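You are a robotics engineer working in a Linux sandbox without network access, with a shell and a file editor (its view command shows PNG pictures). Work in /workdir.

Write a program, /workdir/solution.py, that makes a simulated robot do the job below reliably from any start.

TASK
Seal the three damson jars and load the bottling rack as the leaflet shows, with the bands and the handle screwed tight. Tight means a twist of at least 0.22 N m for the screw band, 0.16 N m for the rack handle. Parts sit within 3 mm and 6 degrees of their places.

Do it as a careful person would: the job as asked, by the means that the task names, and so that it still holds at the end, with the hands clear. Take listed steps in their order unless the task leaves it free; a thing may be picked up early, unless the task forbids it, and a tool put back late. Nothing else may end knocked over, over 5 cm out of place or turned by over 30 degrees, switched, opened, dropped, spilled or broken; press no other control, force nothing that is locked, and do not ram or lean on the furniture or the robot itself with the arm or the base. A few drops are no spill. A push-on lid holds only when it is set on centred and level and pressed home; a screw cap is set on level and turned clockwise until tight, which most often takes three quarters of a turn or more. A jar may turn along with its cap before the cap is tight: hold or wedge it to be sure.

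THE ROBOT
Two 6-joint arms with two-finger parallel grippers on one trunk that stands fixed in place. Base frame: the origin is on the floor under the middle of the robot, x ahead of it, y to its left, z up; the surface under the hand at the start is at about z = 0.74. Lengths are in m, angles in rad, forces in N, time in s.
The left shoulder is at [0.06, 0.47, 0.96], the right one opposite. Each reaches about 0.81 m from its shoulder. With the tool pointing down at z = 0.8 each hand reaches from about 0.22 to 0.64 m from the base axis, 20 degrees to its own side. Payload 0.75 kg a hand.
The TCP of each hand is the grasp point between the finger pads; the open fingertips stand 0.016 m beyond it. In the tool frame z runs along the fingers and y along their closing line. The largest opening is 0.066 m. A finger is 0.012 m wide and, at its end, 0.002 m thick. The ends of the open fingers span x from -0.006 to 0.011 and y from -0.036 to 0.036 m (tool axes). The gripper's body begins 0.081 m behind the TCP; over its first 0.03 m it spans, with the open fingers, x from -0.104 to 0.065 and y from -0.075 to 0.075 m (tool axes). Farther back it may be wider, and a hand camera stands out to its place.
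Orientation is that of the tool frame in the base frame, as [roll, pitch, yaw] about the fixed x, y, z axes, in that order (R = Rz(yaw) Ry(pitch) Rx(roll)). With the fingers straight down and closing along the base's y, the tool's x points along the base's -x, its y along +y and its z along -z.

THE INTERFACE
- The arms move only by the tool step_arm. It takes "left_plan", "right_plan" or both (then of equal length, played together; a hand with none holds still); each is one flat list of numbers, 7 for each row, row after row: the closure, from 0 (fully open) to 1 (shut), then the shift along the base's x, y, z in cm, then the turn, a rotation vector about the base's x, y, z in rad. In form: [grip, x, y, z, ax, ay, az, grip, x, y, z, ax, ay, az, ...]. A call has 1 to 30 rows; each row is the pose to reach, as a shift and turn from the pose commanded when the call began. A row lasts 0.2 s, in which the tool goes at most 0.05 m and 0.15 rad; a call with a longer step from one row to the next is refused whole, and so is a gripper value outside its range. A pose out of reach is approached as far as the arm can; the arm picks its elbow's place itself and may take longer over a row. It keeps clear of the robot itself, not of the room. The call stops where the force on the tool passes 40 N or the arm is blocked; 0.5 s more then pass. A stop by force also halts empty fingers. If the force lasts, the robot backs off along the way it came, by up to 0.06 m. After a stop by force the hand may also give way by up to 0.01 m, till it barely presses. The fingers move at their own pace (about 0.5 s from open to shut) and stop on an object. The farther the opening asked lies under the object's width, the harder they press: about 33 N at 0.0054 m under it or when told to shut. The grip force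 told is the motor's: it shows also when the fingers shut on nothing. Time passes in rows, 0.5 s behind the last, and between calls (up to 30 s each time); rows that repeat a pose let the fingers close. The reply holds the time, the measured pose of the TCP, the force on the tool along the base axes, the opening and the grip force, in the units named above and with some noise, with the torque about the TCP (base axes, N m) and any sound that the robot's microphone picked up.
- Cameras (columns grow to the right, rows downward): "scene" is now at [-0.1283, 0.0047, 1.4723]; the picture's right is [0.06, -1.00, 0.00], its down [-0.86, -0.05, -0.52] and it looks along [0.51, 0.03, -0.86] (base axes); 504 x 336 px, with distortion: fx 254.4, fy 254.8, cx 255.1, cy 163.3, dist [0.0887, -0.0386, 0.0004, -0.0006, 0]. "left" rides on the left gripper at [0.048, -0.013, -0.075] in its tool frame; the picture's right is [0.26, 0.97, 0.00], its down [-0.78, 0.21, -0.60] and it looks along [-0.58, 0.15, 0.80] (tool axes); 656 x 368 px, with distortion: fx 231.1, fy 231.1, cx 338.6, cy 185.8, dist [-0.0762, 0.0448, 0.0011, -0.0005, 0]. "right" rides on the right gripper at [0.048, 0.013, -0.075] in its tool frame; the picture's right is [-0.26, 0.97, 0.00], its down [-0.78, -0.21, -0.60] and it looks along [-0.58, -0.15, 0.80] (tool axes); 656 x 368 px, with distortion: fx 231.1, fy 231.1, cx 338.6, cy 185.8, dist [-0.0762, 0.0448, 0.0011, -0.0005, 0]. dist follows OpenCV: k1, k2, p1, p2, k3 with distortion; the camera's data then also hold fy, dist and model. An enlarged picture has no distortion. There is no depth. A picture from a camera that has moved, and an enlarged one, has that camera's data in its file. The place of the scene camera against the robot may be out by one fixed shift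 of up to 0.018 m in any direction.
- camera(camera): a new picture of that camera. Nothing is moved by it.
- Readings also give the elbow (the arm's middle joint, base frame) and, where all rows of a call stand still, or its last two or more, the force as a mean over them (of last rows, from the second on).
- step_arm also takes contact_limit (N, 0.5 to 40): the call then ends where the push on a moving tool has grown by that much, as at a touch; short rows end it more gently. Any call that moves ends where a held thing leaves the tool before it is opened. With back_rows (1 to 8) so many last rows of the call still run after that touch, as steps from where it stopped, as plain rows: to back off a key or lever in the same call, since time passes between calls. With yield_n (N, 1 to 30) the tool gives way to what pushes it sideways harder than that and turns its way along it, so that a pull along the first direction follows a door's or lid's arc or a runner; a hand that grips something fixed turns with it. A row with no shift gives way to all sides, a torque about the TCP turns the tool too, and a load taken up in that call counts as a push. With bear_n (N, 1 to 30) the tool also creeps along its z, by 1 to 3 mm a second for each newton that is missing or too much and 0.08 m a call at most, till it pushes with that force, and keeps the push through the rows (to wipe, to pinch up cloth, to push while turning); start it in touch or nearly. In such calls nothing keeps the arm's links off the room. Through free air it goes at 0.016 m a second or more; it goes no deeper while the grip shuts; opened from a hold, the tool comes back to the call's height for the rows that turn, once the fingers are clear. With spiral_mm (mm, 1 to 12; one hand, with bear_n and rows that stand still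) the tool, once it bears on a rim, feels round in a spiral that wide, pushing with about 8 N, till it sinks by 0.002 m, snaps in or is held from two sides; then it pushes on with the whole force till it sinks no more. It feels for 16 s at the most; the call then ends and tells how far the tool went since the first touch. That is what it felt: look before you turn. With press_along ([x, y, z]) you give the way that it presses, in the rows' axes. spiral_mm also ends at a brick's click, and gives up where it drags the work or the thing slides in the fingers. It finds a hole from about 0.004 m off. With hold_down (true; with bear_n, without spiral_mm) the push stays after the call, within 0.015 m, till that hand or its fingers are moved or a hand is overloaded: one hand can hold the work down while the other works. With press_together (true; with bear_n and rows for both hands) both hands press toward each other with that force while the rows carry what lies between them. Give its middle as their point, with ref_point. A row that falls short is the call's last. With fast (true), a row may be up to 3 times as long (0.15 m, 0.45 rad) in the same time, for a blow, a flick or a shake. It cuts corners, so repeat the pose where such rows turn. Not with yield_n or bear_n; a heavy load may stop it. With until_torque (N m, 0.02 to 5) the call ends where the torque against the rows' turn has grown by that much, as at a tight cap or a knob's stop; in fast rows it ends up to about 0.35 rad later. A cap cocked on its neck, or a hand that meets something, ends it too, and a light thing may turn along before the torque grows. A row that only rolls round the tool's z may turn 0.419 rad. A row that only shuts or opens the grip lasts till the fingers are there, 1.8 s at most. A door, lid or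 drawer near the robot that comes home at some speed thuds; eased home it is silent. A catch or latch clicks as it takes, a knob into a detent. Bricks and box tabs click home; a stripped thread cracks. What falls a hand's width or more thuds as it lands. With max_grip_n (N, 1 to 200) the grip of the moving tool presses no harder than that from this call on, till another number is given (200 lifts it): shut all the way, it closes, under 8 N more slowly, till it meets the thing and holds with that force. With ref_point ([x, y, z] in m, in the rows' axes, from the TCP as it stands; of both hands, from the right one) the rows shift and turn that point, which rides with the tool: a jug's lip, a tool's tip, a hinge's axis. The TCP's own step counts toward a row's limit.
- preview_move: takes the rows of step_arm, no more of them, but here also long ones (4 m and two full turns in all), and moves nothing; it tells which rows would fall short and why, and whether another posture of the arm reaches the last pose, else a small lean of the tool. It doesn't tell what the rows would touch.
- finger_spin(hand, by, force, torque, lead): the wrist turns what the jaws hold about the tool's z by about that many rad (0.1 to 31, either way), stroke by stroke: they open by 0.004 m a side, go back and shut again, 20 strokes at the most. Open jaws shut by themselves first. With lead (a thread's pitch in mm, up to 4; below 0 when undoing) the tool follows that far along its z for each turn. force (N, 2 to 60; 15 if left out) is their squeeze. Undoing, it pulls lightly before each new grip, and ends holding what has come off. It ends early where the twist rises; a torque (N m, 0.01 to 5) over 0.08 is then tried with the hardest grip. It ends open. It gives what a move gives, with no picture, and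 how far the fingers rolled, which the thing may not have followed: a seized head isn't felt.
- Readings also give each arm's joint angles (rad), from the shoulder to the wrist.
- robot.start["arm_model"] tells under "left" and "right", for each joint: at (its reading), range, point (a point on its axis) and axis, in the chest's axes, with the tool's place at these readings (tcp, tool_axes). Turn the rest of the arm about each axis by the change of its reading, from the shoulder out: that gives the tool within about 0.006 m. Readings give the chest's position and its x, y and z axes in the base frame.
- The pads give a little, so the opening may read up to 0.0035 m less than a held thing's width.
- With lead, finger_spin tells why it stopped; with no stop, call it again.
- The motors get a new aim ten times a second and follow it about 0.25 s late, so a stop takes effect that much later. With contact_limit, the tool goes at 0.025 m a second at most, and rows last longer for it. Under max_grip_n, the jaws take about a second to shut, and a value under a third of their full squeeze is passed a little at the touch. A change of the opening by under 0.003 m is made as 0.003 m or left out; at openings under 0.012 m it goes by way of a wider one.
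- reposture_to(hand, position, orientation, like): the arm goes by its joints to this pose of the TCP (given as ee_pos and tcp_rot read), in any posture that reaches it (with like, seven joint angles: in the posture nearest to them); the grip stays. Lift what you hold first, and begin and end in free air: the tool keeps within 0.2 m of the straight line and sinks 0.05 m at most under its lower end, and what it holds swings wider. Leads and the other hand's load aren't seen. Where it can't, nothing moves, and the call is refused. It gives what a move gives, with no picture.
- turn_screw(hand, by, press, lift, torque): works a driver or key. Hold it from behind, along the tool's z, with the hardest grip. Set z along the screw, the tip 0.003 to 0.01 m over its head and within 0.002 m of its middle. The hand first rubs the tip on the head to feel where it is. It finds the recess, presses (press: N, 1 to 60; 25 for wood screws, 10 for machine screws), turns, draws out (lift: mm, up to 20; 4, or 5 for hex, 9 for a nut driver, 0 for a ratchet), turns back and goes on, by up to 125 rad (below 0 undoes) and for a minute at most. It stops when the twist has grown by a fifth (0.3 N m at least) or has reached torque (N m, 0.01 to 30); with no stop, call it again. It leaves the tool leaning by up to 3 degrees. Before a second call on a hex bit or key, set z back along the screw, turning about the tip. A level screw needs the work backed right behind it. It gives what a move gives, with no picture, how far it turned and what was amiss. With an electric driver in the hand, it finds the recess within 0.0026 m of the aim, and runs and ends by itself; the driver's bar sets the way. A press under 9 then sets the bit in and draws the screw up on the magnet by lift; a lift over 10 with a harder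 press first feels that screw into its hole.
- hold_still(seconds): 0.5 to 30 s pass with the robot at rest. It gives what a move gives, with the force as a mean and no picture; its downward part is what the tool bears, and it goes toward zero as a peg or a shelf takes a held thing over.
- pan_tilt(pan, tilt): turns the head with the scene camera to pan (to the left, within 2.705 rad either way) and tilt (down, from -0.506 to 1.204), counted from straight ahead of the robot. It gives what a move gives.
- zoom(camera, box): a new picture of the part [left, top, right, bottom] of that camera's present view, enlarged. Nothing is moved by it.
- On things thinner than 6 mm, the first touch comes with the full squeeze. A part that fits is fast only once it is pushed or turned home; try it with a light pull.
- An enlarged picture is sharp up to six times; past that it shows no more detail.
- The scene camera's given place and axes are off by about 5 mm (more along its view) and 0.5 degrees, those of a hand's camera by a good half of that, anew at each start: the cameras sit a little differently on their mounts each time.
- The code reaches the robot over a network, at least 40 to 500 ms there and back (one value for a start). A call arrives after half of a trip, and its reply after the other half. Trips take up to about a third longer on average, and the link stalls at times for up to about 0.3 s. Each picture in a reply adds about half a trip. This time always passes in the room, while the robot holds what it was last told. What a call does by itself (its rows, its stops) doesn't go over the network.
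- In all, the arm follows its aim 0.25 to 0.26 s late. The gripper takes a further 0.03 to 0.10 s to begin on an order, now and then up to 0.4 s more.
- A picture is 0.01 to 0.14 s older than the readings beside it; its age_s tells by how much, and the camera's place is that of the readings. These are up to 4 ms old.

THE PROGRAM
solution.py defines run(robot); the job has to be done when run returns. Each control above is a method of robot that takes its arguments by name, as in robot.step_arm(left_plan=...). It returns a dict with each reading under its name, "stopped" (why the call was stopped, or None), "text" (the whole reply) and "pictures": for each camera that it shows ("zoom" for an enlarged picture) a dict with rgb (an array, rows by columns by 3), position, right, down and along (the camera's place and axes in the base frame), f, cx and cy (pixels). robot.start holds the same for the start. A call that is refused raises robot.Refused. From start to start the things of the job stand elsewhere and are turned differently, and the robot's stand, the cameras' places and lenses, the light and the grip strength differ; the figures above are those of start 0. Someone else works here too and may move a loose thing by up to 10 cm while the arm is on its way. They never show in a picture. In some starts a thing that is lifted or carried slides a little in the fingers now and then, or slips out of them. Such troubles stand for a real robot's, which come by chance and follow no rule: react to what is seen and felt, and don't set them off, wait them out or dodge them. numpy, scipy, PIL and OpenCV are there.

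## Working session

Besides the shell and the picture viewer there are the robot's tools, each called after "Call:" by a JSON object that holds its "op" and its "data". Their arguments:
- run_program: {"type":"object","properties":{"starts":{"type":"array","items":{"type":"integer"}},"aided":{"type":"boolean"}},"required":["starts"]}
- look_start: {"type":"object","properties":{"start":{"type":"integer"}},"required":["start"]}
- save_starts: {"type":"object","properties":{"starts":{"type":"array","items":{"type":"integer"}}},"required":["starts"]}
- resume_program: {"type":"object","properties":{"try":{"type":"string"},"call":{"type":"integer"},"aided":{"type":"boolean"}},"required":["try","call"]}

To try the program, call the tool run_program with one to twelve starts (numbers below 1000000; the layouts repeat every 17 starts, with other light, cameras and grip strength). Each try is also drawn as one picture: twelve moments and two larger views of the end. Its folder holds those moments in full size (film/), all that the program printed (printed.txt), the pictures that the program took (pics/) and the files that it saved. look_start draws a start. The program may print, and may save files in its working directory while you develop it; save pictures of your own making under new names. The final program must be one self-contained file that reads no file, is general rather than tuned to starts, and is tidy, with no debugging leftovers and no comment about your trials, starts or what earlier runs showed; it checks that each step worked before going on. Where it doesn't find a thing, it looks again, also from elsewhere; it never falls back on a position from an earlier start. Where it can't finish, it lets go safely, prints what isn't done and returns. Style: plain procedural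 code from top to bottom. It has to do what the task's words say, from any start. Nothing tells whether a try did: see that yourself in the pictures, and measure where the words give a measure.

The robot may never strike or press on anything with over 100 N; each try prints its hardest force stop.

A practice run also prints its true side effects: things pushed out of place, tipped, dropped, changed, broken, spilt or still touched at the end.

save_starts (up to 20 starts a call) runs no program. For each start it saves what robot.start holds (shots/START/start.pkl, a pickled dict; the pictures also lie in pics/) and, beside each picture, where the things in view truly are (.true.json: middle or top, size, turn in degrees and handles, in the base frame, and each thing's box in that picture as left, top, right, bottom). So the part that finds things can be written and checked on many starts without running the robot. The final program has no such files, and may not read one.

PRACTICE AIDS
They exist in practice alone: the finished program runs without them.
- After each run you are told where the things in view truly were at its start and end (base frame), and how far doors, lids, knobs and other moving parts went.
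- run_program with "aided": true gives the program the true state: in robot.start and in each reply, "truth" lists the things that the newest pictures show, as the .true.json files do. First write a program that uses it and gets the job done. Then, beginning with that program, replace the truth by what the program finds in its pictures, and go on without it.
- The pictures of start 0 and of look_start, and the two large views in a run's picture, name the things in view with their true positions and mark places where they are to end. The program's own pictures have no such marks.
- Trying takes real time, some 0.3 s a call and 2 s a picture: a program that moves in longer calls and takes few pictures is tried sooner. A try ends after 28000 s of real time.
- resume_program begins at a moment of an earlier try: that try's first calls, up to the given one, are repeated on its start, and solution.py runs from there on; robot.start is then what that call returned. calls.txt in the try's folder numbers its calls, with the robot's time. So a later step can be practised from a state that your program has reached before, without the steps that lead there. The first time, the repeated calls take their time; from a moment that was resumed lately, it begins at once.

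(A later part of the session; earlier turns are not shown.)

```bash
cd /workdir && cat src/j_steps.py src/k_main.py dev/dbg.py
```

```text
# ---------------------------------------------------------------- putting parts in their places

# How far (m) a part may be off its seat's middle and still go in.
PLAY = {"jar": 0.002, "lid": 0.001, "band": 0.0012, "handle": 0.0006, "thermometer": 0.0015}
# Where it is tried, one after the other, in units of that play.
TRIES = [np.zeros(3)] * 2 + [r * heading(a) for r, n in ((1.1, 4), (2.0, 8)) for a in np.arange(n) * 2 * np.pi / n]


def bases(kind, place):
    """The parts that a part of this kind is put on; they move as one."""
    return [WORLD["rack"]] if BASE[kind] == "rack" else [part for part in stack(place) if part["kind"] != kind]


def look_over(hand, place, tool, rises, search, reach=0.05):
    """Hold the part over its seat, by one of the rises, and see both; gives the tool pose that seats it."""
    part = ARM[hand]["held"]
    kind, under = part["kind"], bases(part["kind"], place)
    rim = seat_of(kind, place)[0] + DEPTH[kind] * UP
    look_from(hand, tool, rises, under[0], rim, reach)
    around = surroundings(under[0]["kind"], under[0]["pose"], search + 0.003)
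    view = check_grip(hand, around[np.linalg.norm(around - rim, axis=1) < 0.1])
    found = refit(view, under, search, [0.004, 0.004, 0.0015, 0.004, 0.004, 0.02], 0.0007)
    if found and kind in SEAT_LEAN and reach < 0.05:
        ends = np.array([rim, part["pose"][0]])[:, None] + lattice([-18, 18], [-18, 18], [-14, 10])
        view = hand_view(hand, ends.reshape(-1, 3))
        refit(view, under, 0.0, [0.001, 0.001, 0.0002, 0.0005, 0.0005, 0.002], 0.0005)
        see_foot(view)
    if not found:
        raise RuntimeError(f"the {under[0]['kind']} is not where it was")
    return tool_for(hand, seat_of(kind, place), tool, [part] + stack(place))


def lower(hand, tool, seat):
    """Lower the held part into its seat; tells whether it has got down.

    It passes the rim by the shoulder alone, whose scatter does not take it off its way.
    """
    arm, kind = ARM[hand], ARM[hand]["held"]["kind"]
    foot, rim, slack = arm["held"]["grip"][0], DEPTH[kind], [PLAY[kind] / 3, PLAY[kind] / 3, 0.002, 0.02]
    travel(hand, reachable(hand, shifted(tool, (rim + 0.009) * UP)))
    way = jacobian(hand, arm["q"], foot)[:3, 1]
    settle(hand, shifted(tool, rim * UP + 0.005 * way / way[2]), foot, slack, 24, way / way[2])
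    over, stalls = height_over(hand, seat) - rim, 0
    while over > -0.002 and stalls < 2:
        depth = min(over + 0.004, 0.0045 if stalls else 0.009)
        drive(hand, [arm["q"] - np.eye(6)[1] * share * depth / way[2] for share in (0.4, 0.7, 1)], free=False)
        before, over = over, height_over(hand, seat) - rim
        stalls += before - over < 0.7 * depth
    if over > -0.002:
        return False
    glide(hand, shifted(tool, -0.003 * UP), 0.004, free=False)
    return height_over(hand, seat) < (0.012 if kind == "jar" else 0.003)


def in_place(part, place):
    kind = part["kind"]
    off = part["pose"][0] - seat_of(kind, place)[0]
    return norm(off[:2]) < (0.007 if kind == "jar" else 0.004) and off[2] < 0.0035 and angle(part["pose"][1][:, 2], UP) < 0.1


def hold_over_lip(hand, tool, place):
    """A ring is let go just over its jar's lip, since the finger inside it cannot follow it down."""
    lip = base_of("ring", place)["pose"][0][2] + HEIGHT["jar"]
    tool = shifted(tool, (lip + 0.0007 - TABLE - headroom(carried(tool, tool_spheres(hand)))) * UP)
    glide(hand, shifted(tool, 0.006 * UP))
    settle(hand, tool, ARM[hand]["held"]["grip"][0], [0.0003, 0.0003, 0.0015, 0.02], 12)


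def sits(hand, part, place):
    """Look whether a part that was let go sits level and centred in its place."""
    kind = part["kind"]
    part["pose"] = seat = seat_of(kind, place)
    top = seat[0] + HEIGHT[kind] * UP
    if in_sight(hand, ARM[hand]["q"], kind, seat, top) < 0.75:
        look_from(hand, tool_pose(hand), (0.0, 0.025), part, top)
    view, sway = hand_view(hand, surroundings(kind, seat, 0.015)), 0.005 if kind == "jar" else 0.08
    if not refit(view, [part], 0.007, [0.003] * 3 + [sway] * 3, 0.001, 0.3 * (BASE[kind] == "jar")):
        raise RuntimeError(f"the {kind} is not seen in its place")
    return in_place(part, place)


def centre_ring(ring, place):
    """Push a ring that hangs on its jar's lip to the middle, between the jaws, so that it drops; gives the hand."""
    jar, off = base_of("ring", place), unit((ring["pose"][0] - seat_of("ring", place)[0]) * [1, 1, 0])
    choices, spheres = [], hand_spheres(MAX_OPENING)
    for hand, grip, spin in itertools.product(SIDE, grips("jar"), spins(jar["pose"])):
        grip = dict(grip, pose=shifted(grip["pose"], -0.009 * grip["pose"][1][:, 2]))
        tool = tool_at(jar["pose"], grip, spin)
        cost = stance_cost(hand, tool, spheres, [ring] + stack(place)) + abs(grip["lean"]) - 8 * abs(tool[1][:, 1] @ off)
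        choices.append((cost, hand, grip, tool))
    _, hand, grip, tool = min(choices, key=lambda choice: choice[0])
    reach_round(hand, jar, grip, tool)
    set_jaws(hand, 0.05, 10)
    let_go(hand, MAX_OPENING)
    return hand


def accept(hand, part, place):
    """Note a part as done if it sits in its place, or can be made to."""
    for attempt in range(5 if part["kind"] == "ring" else 1):
        if sits(centre_ring(part, place) if attempt else hand, part, place):
            part.update(place=place, done=True)
            return True
    return False


def put_in(hand, place):
    """Put the held part in its place, let go and check it."""
    part = ARM[hand]["held"]
    kind = part["kind"]
    tool = stance(hand, seat_of(kind, place), part["hold"], [part] + stack(place), DEPTH[kind] + 0.015)
    if BASE[kind] == "rack":
        tool = look_over(hand, place, tool, np.array([0.11, 0.13]) - SEAT[kind], 0.012)
    for offset in TRIES:
        if kind in SEAT_LEAN:
            tool = look_over(hand, place, tool, DEPTH[kind] + np.array([0.01, 0.02]), 0.004, 0.018)
        else:
            tool = look_over(hand, place, tool, DEPTH[kind] + np.array([0.018, 0.035, 0.055]), 0.008)
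        if kind == "ring":
            hold_over_lip(hand, tool, place)
            break
        if lower(hand, shifted(tool, PLAY[kind] * offset), seat_of(kind, place)):
            if kind not in SEAT_LEAN or check_grip(hand) and in_place(part, place):
                break
        glide(hand, shifted(tool, (DEPTH[kind] + 0.008) * UP), 0.004, free=False)
    else:
        raise RuntimeError(f"the {kind} does not go into its place")
    let_go(hand, part["hold"]["opening"])
    if not accept(hand, part, place):
        raise RuntimeError(f"the {kind} does not sit right")


def adopt(kind):
    """Have a close look at the parts that are not known to be in a place but seem to be."""
    for part, place in itertools.product(loose(kind), open_places(kind)):
        seat = middle(kind, seat_of(kind, place))
        if not part.get("done") and norm(middle(kind, part["pose"]) - seat) < 0.015:
            choices = [(hand, q) for hand in SIDE for q in viewpoints(hand, seat, 0.2, 0.115)]
            hand, q = min(choices, key=lambda choice: posture_cost(choice[1]))
            park(OTHER[hand])
            travel(hand, q)
            accept(hand, part, place)


# ---------------------------------------------------------------- screwing tight

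# The twist (N m) to stop at, which leaves a margin over the one asked for, and the grip (N) for running down the thread.
TIGHT = {"band": 0.42, "handle": 0.3}
RUNNING_GRIP = {"band": 200, "handle": 14}
BAND_THREAD = 10.8  # rad: more than a band turns before it meets the lid


def press(force):
    return np.r_[-force * UP, 0, 0, 0]


def twist(reply, hand, axis):
    """The torque that the part puts up against a clockwise turn."""
    return float(np.dot(reply[hand + "_wrist_torque"], axis))


def longest_stroke(part):
    """The hand, the grip and the tool poses for turning a seated part."""
    skip, pose = stack(part["place"]), (part["pose"][0], EYE)
    strokes = [(hand, grip, best_stroke(hand, pose, grip, skip)) for hand in SIDE for grip in grips(part["kind"])
               if 0 <= grip["lean"] < 0.8 and grip["cost"] < 1]
    best = max(strokes, key=lambda stroke: len(stroke[2]) * (1 - stroke[1]["lean"]))
    if len(best[2]) < 4:
        raise RuntimeError(f"the {part['kind']} cannot be turned")
    return best


def run_down(part, most):
    """Turn a part on by one stroke, of most rad at the most; gives how far, and whether the twist has risen."""
    hand, grip, tools = longest_stroke(part)
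    tool = grasp(hand, part, grip, tools[0], RUNNING_GRIP[part["kind"]])
    centre, turned, risen = part["pose"][0], 0.0, False
    for steps in np.array_split(np.arange(1, len(tools)), (len(tools) + 2) // 4):
        level = shifted(tool, (tool_pose(hand)[0] - tool[0]) * UP)
        path = [joints_for(hand, moved(level, centre, np.r_[0, 0, 0, -step * STROKE_STEP * UP])) for step in steps]
        if turned > most or risen or any(q is None for q in path):
            break
        risen = twist(drive(hand, path, press(4), free=False), hand, UP) > 0.12 + 0.3 * grip["lean"]
        turned = steps[-1] * STROKE_STEP
    let_go(hand, grip["opening"])
    return turned, risen


def tighten(part):
    """Turn a part on in small steps till its twist is reached; tells whether it was.

    A jar would turn along, so it is tilted towards the rack's middle till it wedges in its cup.
    """
    kind = part["kind"]
    hand, grip, tools = longest_stroke(part)
    pivot, tight = np.r_[part["pose"][0][:2], TABLE + 0.015], False
    inward = unit((WORLD["rack"]["pose"][0] - pivot) * [1, 1, 0])
    starts = tools[1:max(2, len(tools) - 7)]
    tool = grasp(hand, part, grip, max(starts, key=lambda tool: abs(rz(-0.3) @ tool[1][:, 1] @ inward)), 200)
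    pivot[:2] = part["pose"][0][:2]
    way = unit(rz(-0.3) @ tool[1][:, 1] * [1, 1, 0])
    hinge = cross(UP, way) * np.sign(way @ inward)

    def wrench(turned, tilt, force):
        pose = moved(tool, pivot, np.r_[0, 0, 0, -turned * UP])
        pose = moved(pose, pivot, np.r_[0.03 * np.sin(min(tilt, 0.12)) * UP, tilt * hinge])
        return twist(glide(hand, pose, 0.004, push=press(force), free=False), hand, turn(tilt * hinge) @ UP)

    tilts = np.radians(np.minimum(10.5 + 0.3 * np.arange(20), 15)) * (kind == "band")
    wrench(0.0, tilts[0], 8)
    for i, tilt in enumerate(tilts):
        turned = (i + 1) * (0.04 if kind == "band" else 0.02)
        tight = wrench(turned, tilt, 8) > TIGHT[kind]
        if tight:
            break
    wrench(turned - 0.03, 0.0, 0)
    let_go(hand, grip["opening"])
    return tight


def screw(part):
    """Screw a band or the handle down and tight."""
    left = BAND_THREAD if part["kind"] == "band" else 40.0
    for _ in range(16):
        turned, risen = run_down(part, left)
        left -= turned
        if risen or left < 0.2:
            if tighten(part):
                part["tight"] = True
                return
            left = max(left, 2.5)
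    raise RuntimeError(f"the {part['kind']} does not get tight")


# ---------------------------------------------------------------- the job

STEPS = ("jar", "ring", "lid", "band", "handle", "thermometer")
MOST_FAILURES = 8
TROUBLE = (RuntimeError, ValueError)


def back_off():
    """After something went wrong: get the hands clear, keeping hold of what is still in them."""
    for hand, arm in ARM.items():
        if arm["held"] and not holds(hand, arm["held"]["hold"]):
            forget(arm["held"])
            arm["held"], arm["weight"] = None, 0.0
        if not arm["held"] and arm["closure"] == 1:
            set_jaws(hand, arm["width"] + 0.012)
        if arm["lost"]:
            recover_command(hand)
        if arm["held"]:
            lift(hand)
        elif tool_pose(hand)[0][2] < TABLE + 0.2:
            drive(hand, [raised(hand, arm["q"], z) for z in (0.01, 0.025, 0.045)])


def empty_hands():
    for hand, arm in ARM.items():
        if arm["held"]:
            part = arm["held"]
            put_down(hand, min(resting_poses(part), key=lambda pose: best_stance(hand, pose, part["hold"], [part])[0]))


def slack(kind):
    """The parts of this kind that are in their places but still have to be screwed tight."""
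    return [part for part in WORLD["parts"] if part["kind"] == kind in TIGHT and part.get("done") and not part.get("tight")]


def make_move(kind):
    """Bring a part of this kind, or one that is in its way, one move further."""
    part, (hand, number), goal = next_move(kind)
    WORLD["mishaps"].append((part["kind"], hand, number))
    take(hand, part, grips(part["kind"])[number])
    (put_in if isinstance(goal, int) else put_down)(hand, goal)
    WORLD["mishaps"].pop()


def load(kind):
    """Put all parts of a kind in their places; after a failure, look at everything anew and go on."""
    failures, in_doubt = 0, missing(kind)
    for _ in range(40):
        if not slack(kind) and not open_places(kind):
            return
        try:
            if in_doubt:
                for part in slack(kind):
                    part.update(place=None, done=False)
                back_off()
                survey()
                empty_hands()
                adopt(kind)
                in_doubt = False
            elif slack(kind):
                screw(slack(kind)[0])
            else:
                make_move(kind)
        except TROUBLE as trouble:
            failures, in_doubt = failures + 1, True
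            if failures > MOST_FAILURES:
                raise
            print(f"Trying again: {trouble}.")
    raise RuntimeError(f"the {kind} does not get to its place")


def finish_safely():
    """Put down what is still held and take the hands out of the way."""
    for _ in range(4):
        try:
            back_off()
            empty_hands()
            for hand in SIDE:
                park(hand)
            return
        except TROUBLE as trouble:
            print(f"While clearing up: {trouble}.")


def run(robot):
    to_do = list(STEPS)
    try:
        start_arms(robot)
        order("pan_tilt", pan=0.08, tilt=0.9)
        get_bearings()
        survey()
        while to_do:
            load(to_do[0])
            to_do.pop(0)
    except TROUBLE as trouble:
        print(f"Giving up: {trouble}. Not done: {', '.join(to_do)}.")
    finish_safely()


# ======== DEV ONLY ========
import pickle, time, traceback, os
np.set_printoptions(precision=1, suppress=True, linewidth=200)
DBG = {"n": 0, "calls": 0, "log": [], "views": [], "truth": None, "t0": time.time(), "fits": 0, "last": {}}
_print = print
def say(*a):
    with open("debug.txt", "a") as f: _print(f"[{DBG['calls']}]", *a, file=f)
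def print(*a):
    import sys
    if sys.exc_info()[0]: say("TRACE", sys.exc_info()[0].__name__, [f"{t.name}:{t.lineno}" for t in traceback.extract_tb(sys.exc_info()[2]) if t.name != "g"])
    say("PRINT", *a); _print(f"[{DBG['calls']}]", *[str(x)[:150] for x in a], flush=True)
_order = order
def order(name, **k):
    r = _order(name, **k); DBG["calls"] += 1; DBG["last"] = r
    if r.get("truth") is not None:
        new = r["truth"]; DBG["truth"] = new + [t for t in DBG["truth"] or [] if not any(t["name"] == u["name"] and norm(np.subtract(t["centre"], u["centre"])) < 0.04 for u in new)][:40]; DBG["truth_now"] = new
        for t in r["truth"]: DBG.setdefault("all", {})[t["name"], tuple(np.round(t["centre"], 2))] = t
    DBG["log"].append(dict(n=DBG["calls"], name=name, args=k, r={a: b for a, b in r.items() if a not in ("pictures", "text", "truth")},
                           arm={h: {a: np.copy(ARM[h].get(a)) for a in ("q", "aim", "sag", "band")} for h in ARM}))
    if r.get("stopped"): say("STOPPED", name, r["stopped"])
    for key in r:
        if "sound" in key or "reach" in key or "heard" in key: say("REPLY", key, r[key])
    return r
def keep_view(view):
    if "id" not in view:
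        view["id"] = len(DBG["views"])
        DBG["views"].append(dict({k: view[k] for k in ("pose", "fx", "fy", "cx", "cy", "dist", "q", "tool") if k in view}, id=view["id"], call=DBG["calls"], truth=DBG.get("truth_now"), fits=[],
                                 jpg=cv2.imencode(".jpg", view["rgb"][..., ::-1], [1, 96, cv2.IMWRITE_JPEG_SAMPLING_FACTOR, 0x111111])[1], mask=np.packbits(view["mask"]), shape=view["mask"].shape))
    return DBG["views"][view["id"]]
_hand_view = hand_view
def hand_view(hand, points=None):
    v = _hand_view(hand, points); keep_view(v).update(hand=hand, width=ARM[hand]["width"]); return v
_align = align
def align(views, parts, spread, search=0.0, covers=(), reach=0.001, roll=0.0):
    o = dict(roll=roll); f = _align(views, parts, spread, search, covers, reach, roll)
    if DBG.get("quiet"): return f
    c = middle(*parts[0])
    keep_view(views[0])["fits"].append(dict(parts=parts, spread=spread, search=search, covers=list(covers), reach=reach, o=o, fit=f, now=[(k, moved(p, c, f["motion"])) for k, p in parts]))
    if parts[0][0] != "rack" or f["good"] < 0.6 or "table" in WORLD: say(f"  fit v{views[0]['id']} {parts[0][0]} good {f['good']:.2f} n {f['count']} motion", f["motion"] * 1e3, "at", f["centre"] * 1e3)
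    return f
_solve = solve_errors
def solve_errors(s):
    r = _solve(s)
    if len(s) % 7 == 0: say("  solve", r, WORLD["rack"]["pose"][0] * 1e3)
    return r
NAMES = {"bottling rack": "rack", "damson jar": "jar", "rubber ring": "ring", "glass lid": "lid", "screw band": "band", "rack handle": "handle", "bottling thermometer": "thermometer"}
def truth_near(kind, p):
    T = [t for t in DBG["truth"] or [] if NAMES.get(t["name"]) == kind]
    if not T: return None
    t = min(T, key=lambda t: norm(np.array(t["centre"]) - p)); return (np.array(t["centre"]) * 1e3).round(1).tolist(), t["yaw"], t["tilt"]
def finish():
    if "lens" in ARM.get("left", {}): snap("end")
    pickle.dump(dict(log=DBG["log"], views=DBG["views"], arm={h: {k: v for k, v in a.items() if k != "lens"} for h, a in ARM.items()}, world={k: v for k, v in WORLD.items() if k != "robot"}, extra=DBG.get("extra"), all=DBG.get("all")), open("log.pkl", "wb"))
    print("done", "".join(p["kind"][0].upper() if p.get("tight") else p["kind"][0] for p in WORLD["parts"][1:] if p.get("done")), "t", DBG["last"].get("t"), "real", round(time.time() - DBG["t0"]), "cpu", round(time.process_time()), "pictures", len(DBG["views"]))
def snap(name):
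    arm = {h: dict(a, lens={k: (np.zeros(v.shape[:2] + (0,)) if k == "rgb" else v) for k, v in a["lens"].items() if k in ("rgb", "pose", "fx", "fy", "cx", "cy", "dist")}) for h, a in ARM.items()}
    pickle.dump((arm, {k: v for k, v in WORLD.items() if k != "robot"}, DBG["calls"]), open(f"snap_{name}.pkl", "wb")); say("snap", name)
def restore(robot):
    import base64
    arm, world, DBG["calls"] = pickle.loads(base64.b64decode(SNAP)); ARM.update(arm); WORLD.update(world, robot=robot); WORLD.setdefault("mishaps", []); take_readings(robot.start)
def guarded(f):
    def run(robot):
        try: f(robot)
        except Exception as e: print("CRASH", repr(e), [f"{t.name}:{t.lineno}" for t in traceback.extract_tb(e.__traceback__)[-5:]])
        finish()
    return run

def quietly(f):
    def g(*a, **k):
        q = DBG.get("quiet"); DBG["quiet"] = True
        try: return f(*a, **k)
        finally: DBG["quiet"] = q
    return g
_candidates = quietly(candidates)
def candidates(view, kind):
    F = _candidates(view, kind); d = keep_view(view); seen = []
    for f in F:
        if all(norm(f["centre"] - g["centre"]) > 0.025 for g in seen) and len(seen) < COUNT.get(kind, 1) + 1: seen.append(f)
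    d["fits"] += [dict(parts=[(kind, f["pose"])], now=[(kind, f["pose"])], covers=[], fit=f) for f in seen]
    say(f"  cand v{d['id']} {kind}", " ".join(f"{f['quality']:.2f}@{(f['centre'] * 1e3).round().astype(int).tolist()}" for f in seen)); return F
_inspect = inspect; _quality = quality
def inspect(part):
    best = []
    def q(views, kind, fit, covers): best.append((_quality(views, kind, fit, covers), len(best), fit, views, covers)); return best[-1][0]
    globals()["quality"] = q
    try: ok = quietly(_inspect)(part)
    finally: globals()["quality"] = _quality
    if best:
        s, _, f, views, covers = max(best)
        for v in views: keep_view(v)["fits"].append(dict(parts=[(part["kind"], f["pose"])], now=[(part["kind"], f["pose"])], covers=covers, fit=f))
        say(f"  inspect v{views[0]['id']} {part['kind']} {ok}", [round(float(b[0]), 2) for b in best], show(part))
    return ok
def show(part):
    k = part["kind"]; m = middle(k, part["pose"]); t = truth_near(k, m - WORLD.get("d", 0))
    return f"{k} {(m * 1e3).round().astype(int).tolist()} tilt {np.degrees(angle(part['pose'][1][:, 2], UP)):.0f}" + (f" err {((m - WORLD.get('d', 0)) * 1e3 - t[0]).round(1).tolist()} t{t[2]}" if t else "")
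_bearings = get_bearings
def get_bearings():
    _bearings(); t = truth_near("rack", np.zeros(3))
    if t: WORLD["d"] = np.r_[WORLD["rack"]["pose"][0][:2] - np.array(t[0][:2]) / 1e3, 0]
    say("bearings", WORLD.get("d", np.zeros(3)) * 1e3, "head", (compose(WORLD["head error"], WORLD["rack"]["pose"])[0] - WORLD["rack"]["pose"][0]) * 1e3, turn_of(WORLD["head error"][1]) * 1e3)

def wrap(name, before=None, after=None):
    f = globals()[name]
    def g(*a, **k):
        if before: before(*a, **k)
        r = f(*a, **k)
        if after: after(r, *a, **k)
        return r
    globals()[name] = g
def mark(*a, **k): DBG["snaps"] = DBG.get("snaps", 0) + 1; snap(f"{DBG['calls']}")
def truth_of(kind, p):
    T = [t for t in DBG.get("truth_now") or [] if NAMES.get(t["name"]) == kind and norm(np.array(t["centre"]) - p) < 0.06]
    t = min(T, key=lambda t: norm(np.array(t["centre"]) - p)) if T else None
    return f"{kind}:{(np.array(t['centre']) * 1e3).round().astype(int).tolist()} y{t['yaw']:.0f} t{t['tilt']}" if t else ""
def truths(part): return truth_of(part["kind"], middle(part["kind"], part["pose"])) + " " + (truth_of("jar", part["pose"][0] - 0.04 * UP) if BASE[part["kind"]] == "jar" else "")
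wrap("next_move", mark, lambda r, kind: say("PLAN", show(r[0]), r[1][0], "lean", round(np.degrees(grips(r[0]["kind"])[r[1][1]]["lean"])), "w", grips(r[0]["kind"])[r[1][1]]["width"], "->", r[2] if isinstance(r[2], int) else (r[2][0] * 1e3, r[2][1][:, 2])))
wrap("grasp", None, lambda r, hand, part, grip, tool, force: say("gripped", show(part), "width", ARM[hand]["width"], "force", DBG["last"][hand + "_grasp_force"], "off", (r[0] + r[1] @ grip["pad"] - compose(facing(part["pose"], grip, r), (grip["pad"], EYE))[0]) * 1e3, "moved", (tool_pose(hand)[0] - r[0]) * 1e3))
wrap("height_over", None, lambda r, hand, seat: say("  over", (compose(tool_pose(hand), ARM[hand]["held"]["grip"])[0] - seat[0]) * 1e3))
wrap("settle", None, lambda r, hand, pose, point, slack, *a: slack[0] < 0.001 and say("  settled %.1f" % r, (compose(tool_pose(hand), (point, EYE))[0] - compose(pose, (point, EYE))[0]) * 1e3))
wrap("sits", None, lambda r, hand, part, place: say("SITS", r, part["kind"], (part["pose"][0] - seat_of(part["kind"], place)[0]) * 1e3, "tilt %.1f" % np.degrees(angle(part["pose"][1][:, 2], UP)), truths(part)))
wrap("twist", None, lambda r, reply, hand, axis: say("  twist %.2f" % r, "roll lag %.0f" % ((ARM[hand]["aim"] - ARM[hand]["q"])[5] * 1e3), "z %.1f" % (tool_pose(hand)[0][2] * 1e3), "w", ARM[hand]["width"], *[truth_of(k, tool_pose(hand)[0] - dz * UP) for k, dz in (("band", 0), ("jar", .05), ("handle", .05), ("rack", .11))]))
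wrap("longest_stroke", mark, lambda r, part: say("STROKE", r[0], round(np.degrees(r[1]["lean"])), round(np.degrees(STROKE_STEP * (len(r[2]) - 1)))))
wrap("run_down", None, lambda r, part, most: say("RAN", round(np.degrees(r[0])), r[1]))
wrap("tighten", None, lambda r, part: say("TIGHT", r))
wrap("centre_ring", lambda *a: (mark(), say("CENTRE RING")))
wrap("survey", lambda: say("SURVEY"), lambda r: say("surveyed, missing", {k: missing(k) for k in COUNT if missing(k)}))
if os.path.exists("debug.txt"): os.remove("debug.txt")
```

```bash
cd /workdir && cat tmp/ed.py && cat dev/vis.py && cat tmp/k3.py && cat tmp/w2.py && cat build.sh && ls runs | tail -12
```

```text
def sub(f,a,b):
    f='/workdir/'+(f if '/' in f else 'src/'+f)
    s=open(f).read(); assert s.count(a)==1,(f,a,s.count(a)); open(f,'w').write(s.replace(a,b))
def fun(f,name,b):
    """replace a whole top-level function"""
    import re
    f='/workdir/'+(f if '/' in f else 'src/'+f); s=open(f).read()
    m=re.search(r'^def '+name+r'\(.*?(?=^\n\n(?=\S)|\Z)',s,re.S|re.M); assert m,(f,name)
    open(f,'w').write(s[:m.start()]+(b.strip('\n')+'\n' if b.strip() else '')+s[m.end()+(0 if b.strip() else 2):])
import sys,pickle,glob,os
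for f in sorted(glob.glob('/workdir/src/[a-y]_*.py')): exec(compile(open(f).read(),f,'exec'))
np.set_printoptions(precision=2,suppress=True,linewidth=200)
def overlay(view,parts,k=2,crop=True,covers=(),gamma=1.0,pad=25):
    im=cv2.resize(view['rgb'],None,fx=k,fy=k,interpolation=cv2.INTER_CUBIC); A=[]
    if gamma!=1: im=((im/255.)**gamma*255).astype(np.uint8)
    for i,(kind,pose) in enumerate(parts):
        P,p,n=seen_edges(view,kind,pose,covers); ok=in_view(view,p); A+=list(p[ok])
        for q,o in zip(p,ok): cv2.circle(im,(int((q[0]+.5)*k),int((q[1]+.5)*k)),1,[(0,255,255),(255,255,0),(255,0,255),(0,255,0)][i%4] if o else (90,90,255),-1)
    if crop and A:
        A=np.array(A); a=np.maximum(0,(A.min(0)-pad)*k).astype(int); b=((A.max(0)+pad)*k).astype(int); im=im[a[1]:b[1],a[0]:b[0]]
    return im
def sheet(ims,out='/workdir/tmp/a.png',cols=3,size=None,labels=None):
    if size: ims=[cv2.resize(i,None,fx=min(size[0]/i.shape[1],size[1]/i.shape[0]),fy=min(size[0]/i.shape[1],size[1]/i.shape[0]),interpolation=cv2.INTER_AREA) for i in ims]
    w=max(i.shape[1] for i in ims);h=max(i.shape[0] for i in ims)
    W=np.zeros((h*((len(ims)+cols-1)//cols),w*cols,3),np.uint8)
    for j,im in enumerate(ims):
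        W[(j//cols)*h:(j//cols)*h+im.shape[0],(j%cols)*w:(j%cols)*w+im.shape[1]]=im
        if labels: cv2.putText(W,str(labels[j]),((j%cols)*w+3,(j//cols)*h+14),0,0.5,(255,255,255),3); cv2.putText(W,str(labels[j]),((j%cols)*w+3,(j//cols)*h+14),0,0.5,(0,0,160),1)
    cv2.imwrite(out,W[...,::-1])
def loadlog(run): return pickle.load(open(f'/workdir/runs/{run}/log.pkl','rb'))
def mkview(d):
    rgb=cv2.imdecode(d['jpg'],1)[...,::-1].copy()
    v=dict(d,rgb=rgb,log=cv2.GaussianBlur(np.log(rgb.astype(np.float32)+20),(0,0),0.8),mask=np.unpackbits(d['mask'])[:d['shape'][0]*d['shape'][1]].reshape(d['shape'])>0)
    return v
def useworld(L): WORLD.update(L['world']); ARM.update(L['arm'])
def findrun(run):
    g=sorted(glob.glob(f'/workdir/runs/*{run}')); return os.path.basename(g[-1])
def crop(view,parts,covers=(),size=380,pad=20,gamma=0.8,dots=True,around=None):
    im=((view['rgb']/255.)**gamma*255); im[view['mask']]+=(0,0,25); im=np.clip(im,0,255).astype(np.uint8)
    pts=[seen_edges(view,k,pose,list(covers)+parts[:i]+parts[i+1:])[1] for i,(k,pose) in enumerate(parts)]; A=np.vstack(pts) if around is None else project(view,around); A=A[in_view(dict(view,mask=view['mask']&False),A)]
    if not len(A): A=np.array([[0,0],im.shape[1::-1]])
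    a=np.maximum(0,A.min(0)-pad).astype(int); b=np.minimum(im.shape[1::-1],A.max(0)+pad).astype(int)
    k=size/max(b-a); im=cv2.resize(im[a[1]:b[1],a[0]:b[0]],None,fx=k,fy=k,interpolation=cv2.INTER_CUBIC if k>1 else cv2.INTER_AREA)
    for i,p in enumerate(pts if dots else []):
        for u in ((p-a+.5)*k)[in_view(view,p)].astype(int): cv2.circle(im,(int(u[0]),int(u[1])),int(size>500),[(0,255,255),(255,255,0),(255,0,255)][i%3],-1)
    return im
# stack fits: rack-first, top-only, compared with truth offsets
exec(open('/workdir/dev/vis.py').read())
N={"bottling rack": "rack", "damson jar": "jar", "rubber ring": "ring", "glass lid": "lid", "screw band": "band"}
rows=[]
for run in sys.argv[1:]:
    L=loadlog(findrun(run)); useworld(L); last={}; rackT=None
    for d in L['views']:
        for t in d.get('truth') or []:
            if t['name']=='bottling rack': rackT=t
        if 'hand' not in d: continue
        for f in d['fits']:
            ks=[k for k,_ in f['parts']]
            if 'spread' not in f or f['spread'][:3]!=[0.004,0.004,0.0015] or ks[0] in('rack','handle'): continue
            v=mkview(d); parts=dict(f['parts']); cov=f['covers']; rack=[p for k,p in cov if k=='rack'][0]
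            T={N[t['name']]:np.array(t['centre']) for t in d['truth'] if t['name'] in N and norm((np.array(t['centre'])+L['world']['d']-parts['jar'][0])[:2])<0.025 and t['centre'][2]<0.84}
            if 'jar' not in T: continue
            r=align([v],[('rack',rack)],[0.004,0.004,0.0015,0.004,0.004,0.02],0.012,[c for c in cov if c[0]!='rack']+f['parts'],0.0007)
            rel=T['jar']-np.array(rackT['centre']); rel[2]=0
            ch=compose(r['pose'],invert(rack)); true=r['pose'][0]+turn(turn_of(ch[1])*[1,1,0])@(rel+0.004*UP)
            top='lid' if 'lid' in ks else 'ring' if 'ring' in ks else 'jar'; z={'jar':0,'ring':.084,'lid':.0868}
            foot=lambda fit,k,h=.088: fit['pose'][0]+fit['pose'][1][:,2]*(h-z[k])-h*UP
            old=foot(f['fit'],ks[0])
            if top=='jar':
                cup=min((r['pose'][0]+r['pose'][1]@(c+.004*UP) for c in CUPS),key=lambda c:norm(c-true))
                n=align([v],[('jar',(cup,EYE))],[.001,.001,.0004,.002,.002,.02],0,[(k,compose(ch,p)) if k=='rack' else (k,p) for k,p in cov],0.0012)
            else: n=align([v],[(top,parts[top])],[0.004,0.004,0.0015,0.004,0.004,0.02],0.012,cov,0.0007)
            print(run[-3:],d['id'],top,'rack g%.2f n%d'%(r['good'],r['count']),(r['motion'][:3]*1e3).round(0),'| old g%.2f'%f['fit']['good'],((old-true)*1e3).round(1),'| new g%.2f n%d'%(n['good'],n['count']),((foot(n,top)-true)*1e3).round(1),flush=True)
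# plan all moves offline
exec(open('/workdir/dev/data.py').read())
W=pickle.load(open(f'tmp/worlds{sys.argv[1]}.pkl','rb'))
for l,b in W.items():
    if len(sys.argv)>2 and str(l) not in sys.argv[2].split(','): continue
    a,w=pickle.loads(b); ARM.update(a); WORLD.clear(); WORLD.update(w,mishaps=[]); out=f"L{l}:"; t0=time.time()
    try:
        for kind in ("jar","ring","lid","band","handle","thermometer"):
            for n in range(9):
                if not open_places(kind): break
                part,(hand,g),goal=next_move(kind); k=part['kind']; G=grips(k)[g]; out+=f" {k[:2]}{hand[0].upper()}{np.degrees(G['lean']):.0f}"+('s' if G['cost']>=1 else '')
                if isinstance(goal,int):
                    part.update(pose=seat_of(k,goal),place=goal,done=True); out+=f">{goal}"
                else: part['pose']=goal; out+=f">({goal[0][0]:.2f},{goal[0][1]:.2f},t{np.degrees(angle(goal[1][:,2],UP)):.0f})"
    except RuntimeError as e: out+=' FAIL '+str(e)
    print(out,f"{time.time()-t0:.0f}s",flush=True)
#!/bin/sh
# ./build.sh            -> final solution.py
# [SNAP=file] ./build.sh dev [files] -> with logging (and an experiment's run())
cd /workdir
if [ "$1" = dev ]; then shift; cat src/[a-z]_*.py dev/dbg.py "$@" > solution.py; echo "run = guarded(run)" >> solution.py
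  if [ -n "$SNAP" ]; then echo "SNAP = '$(base64 -w0 $SNAP)'" >> solution.py; python3 -c "import pickle,sys;print('resume at call',pickle.load(open('$SNAP','rb'))[2])"; else echo "SNAP = None" >> solution.py; fi
else cat src/[a-z]_*.py > solution.py; fi
python3 -m py_compile solution.py && wc -l solution.py
031_start85
032_start85
033_start85
034_start85
035_start102
035_start103
035_start106
035_start110
035_start111
035_start113
035_start117
035_start118
```

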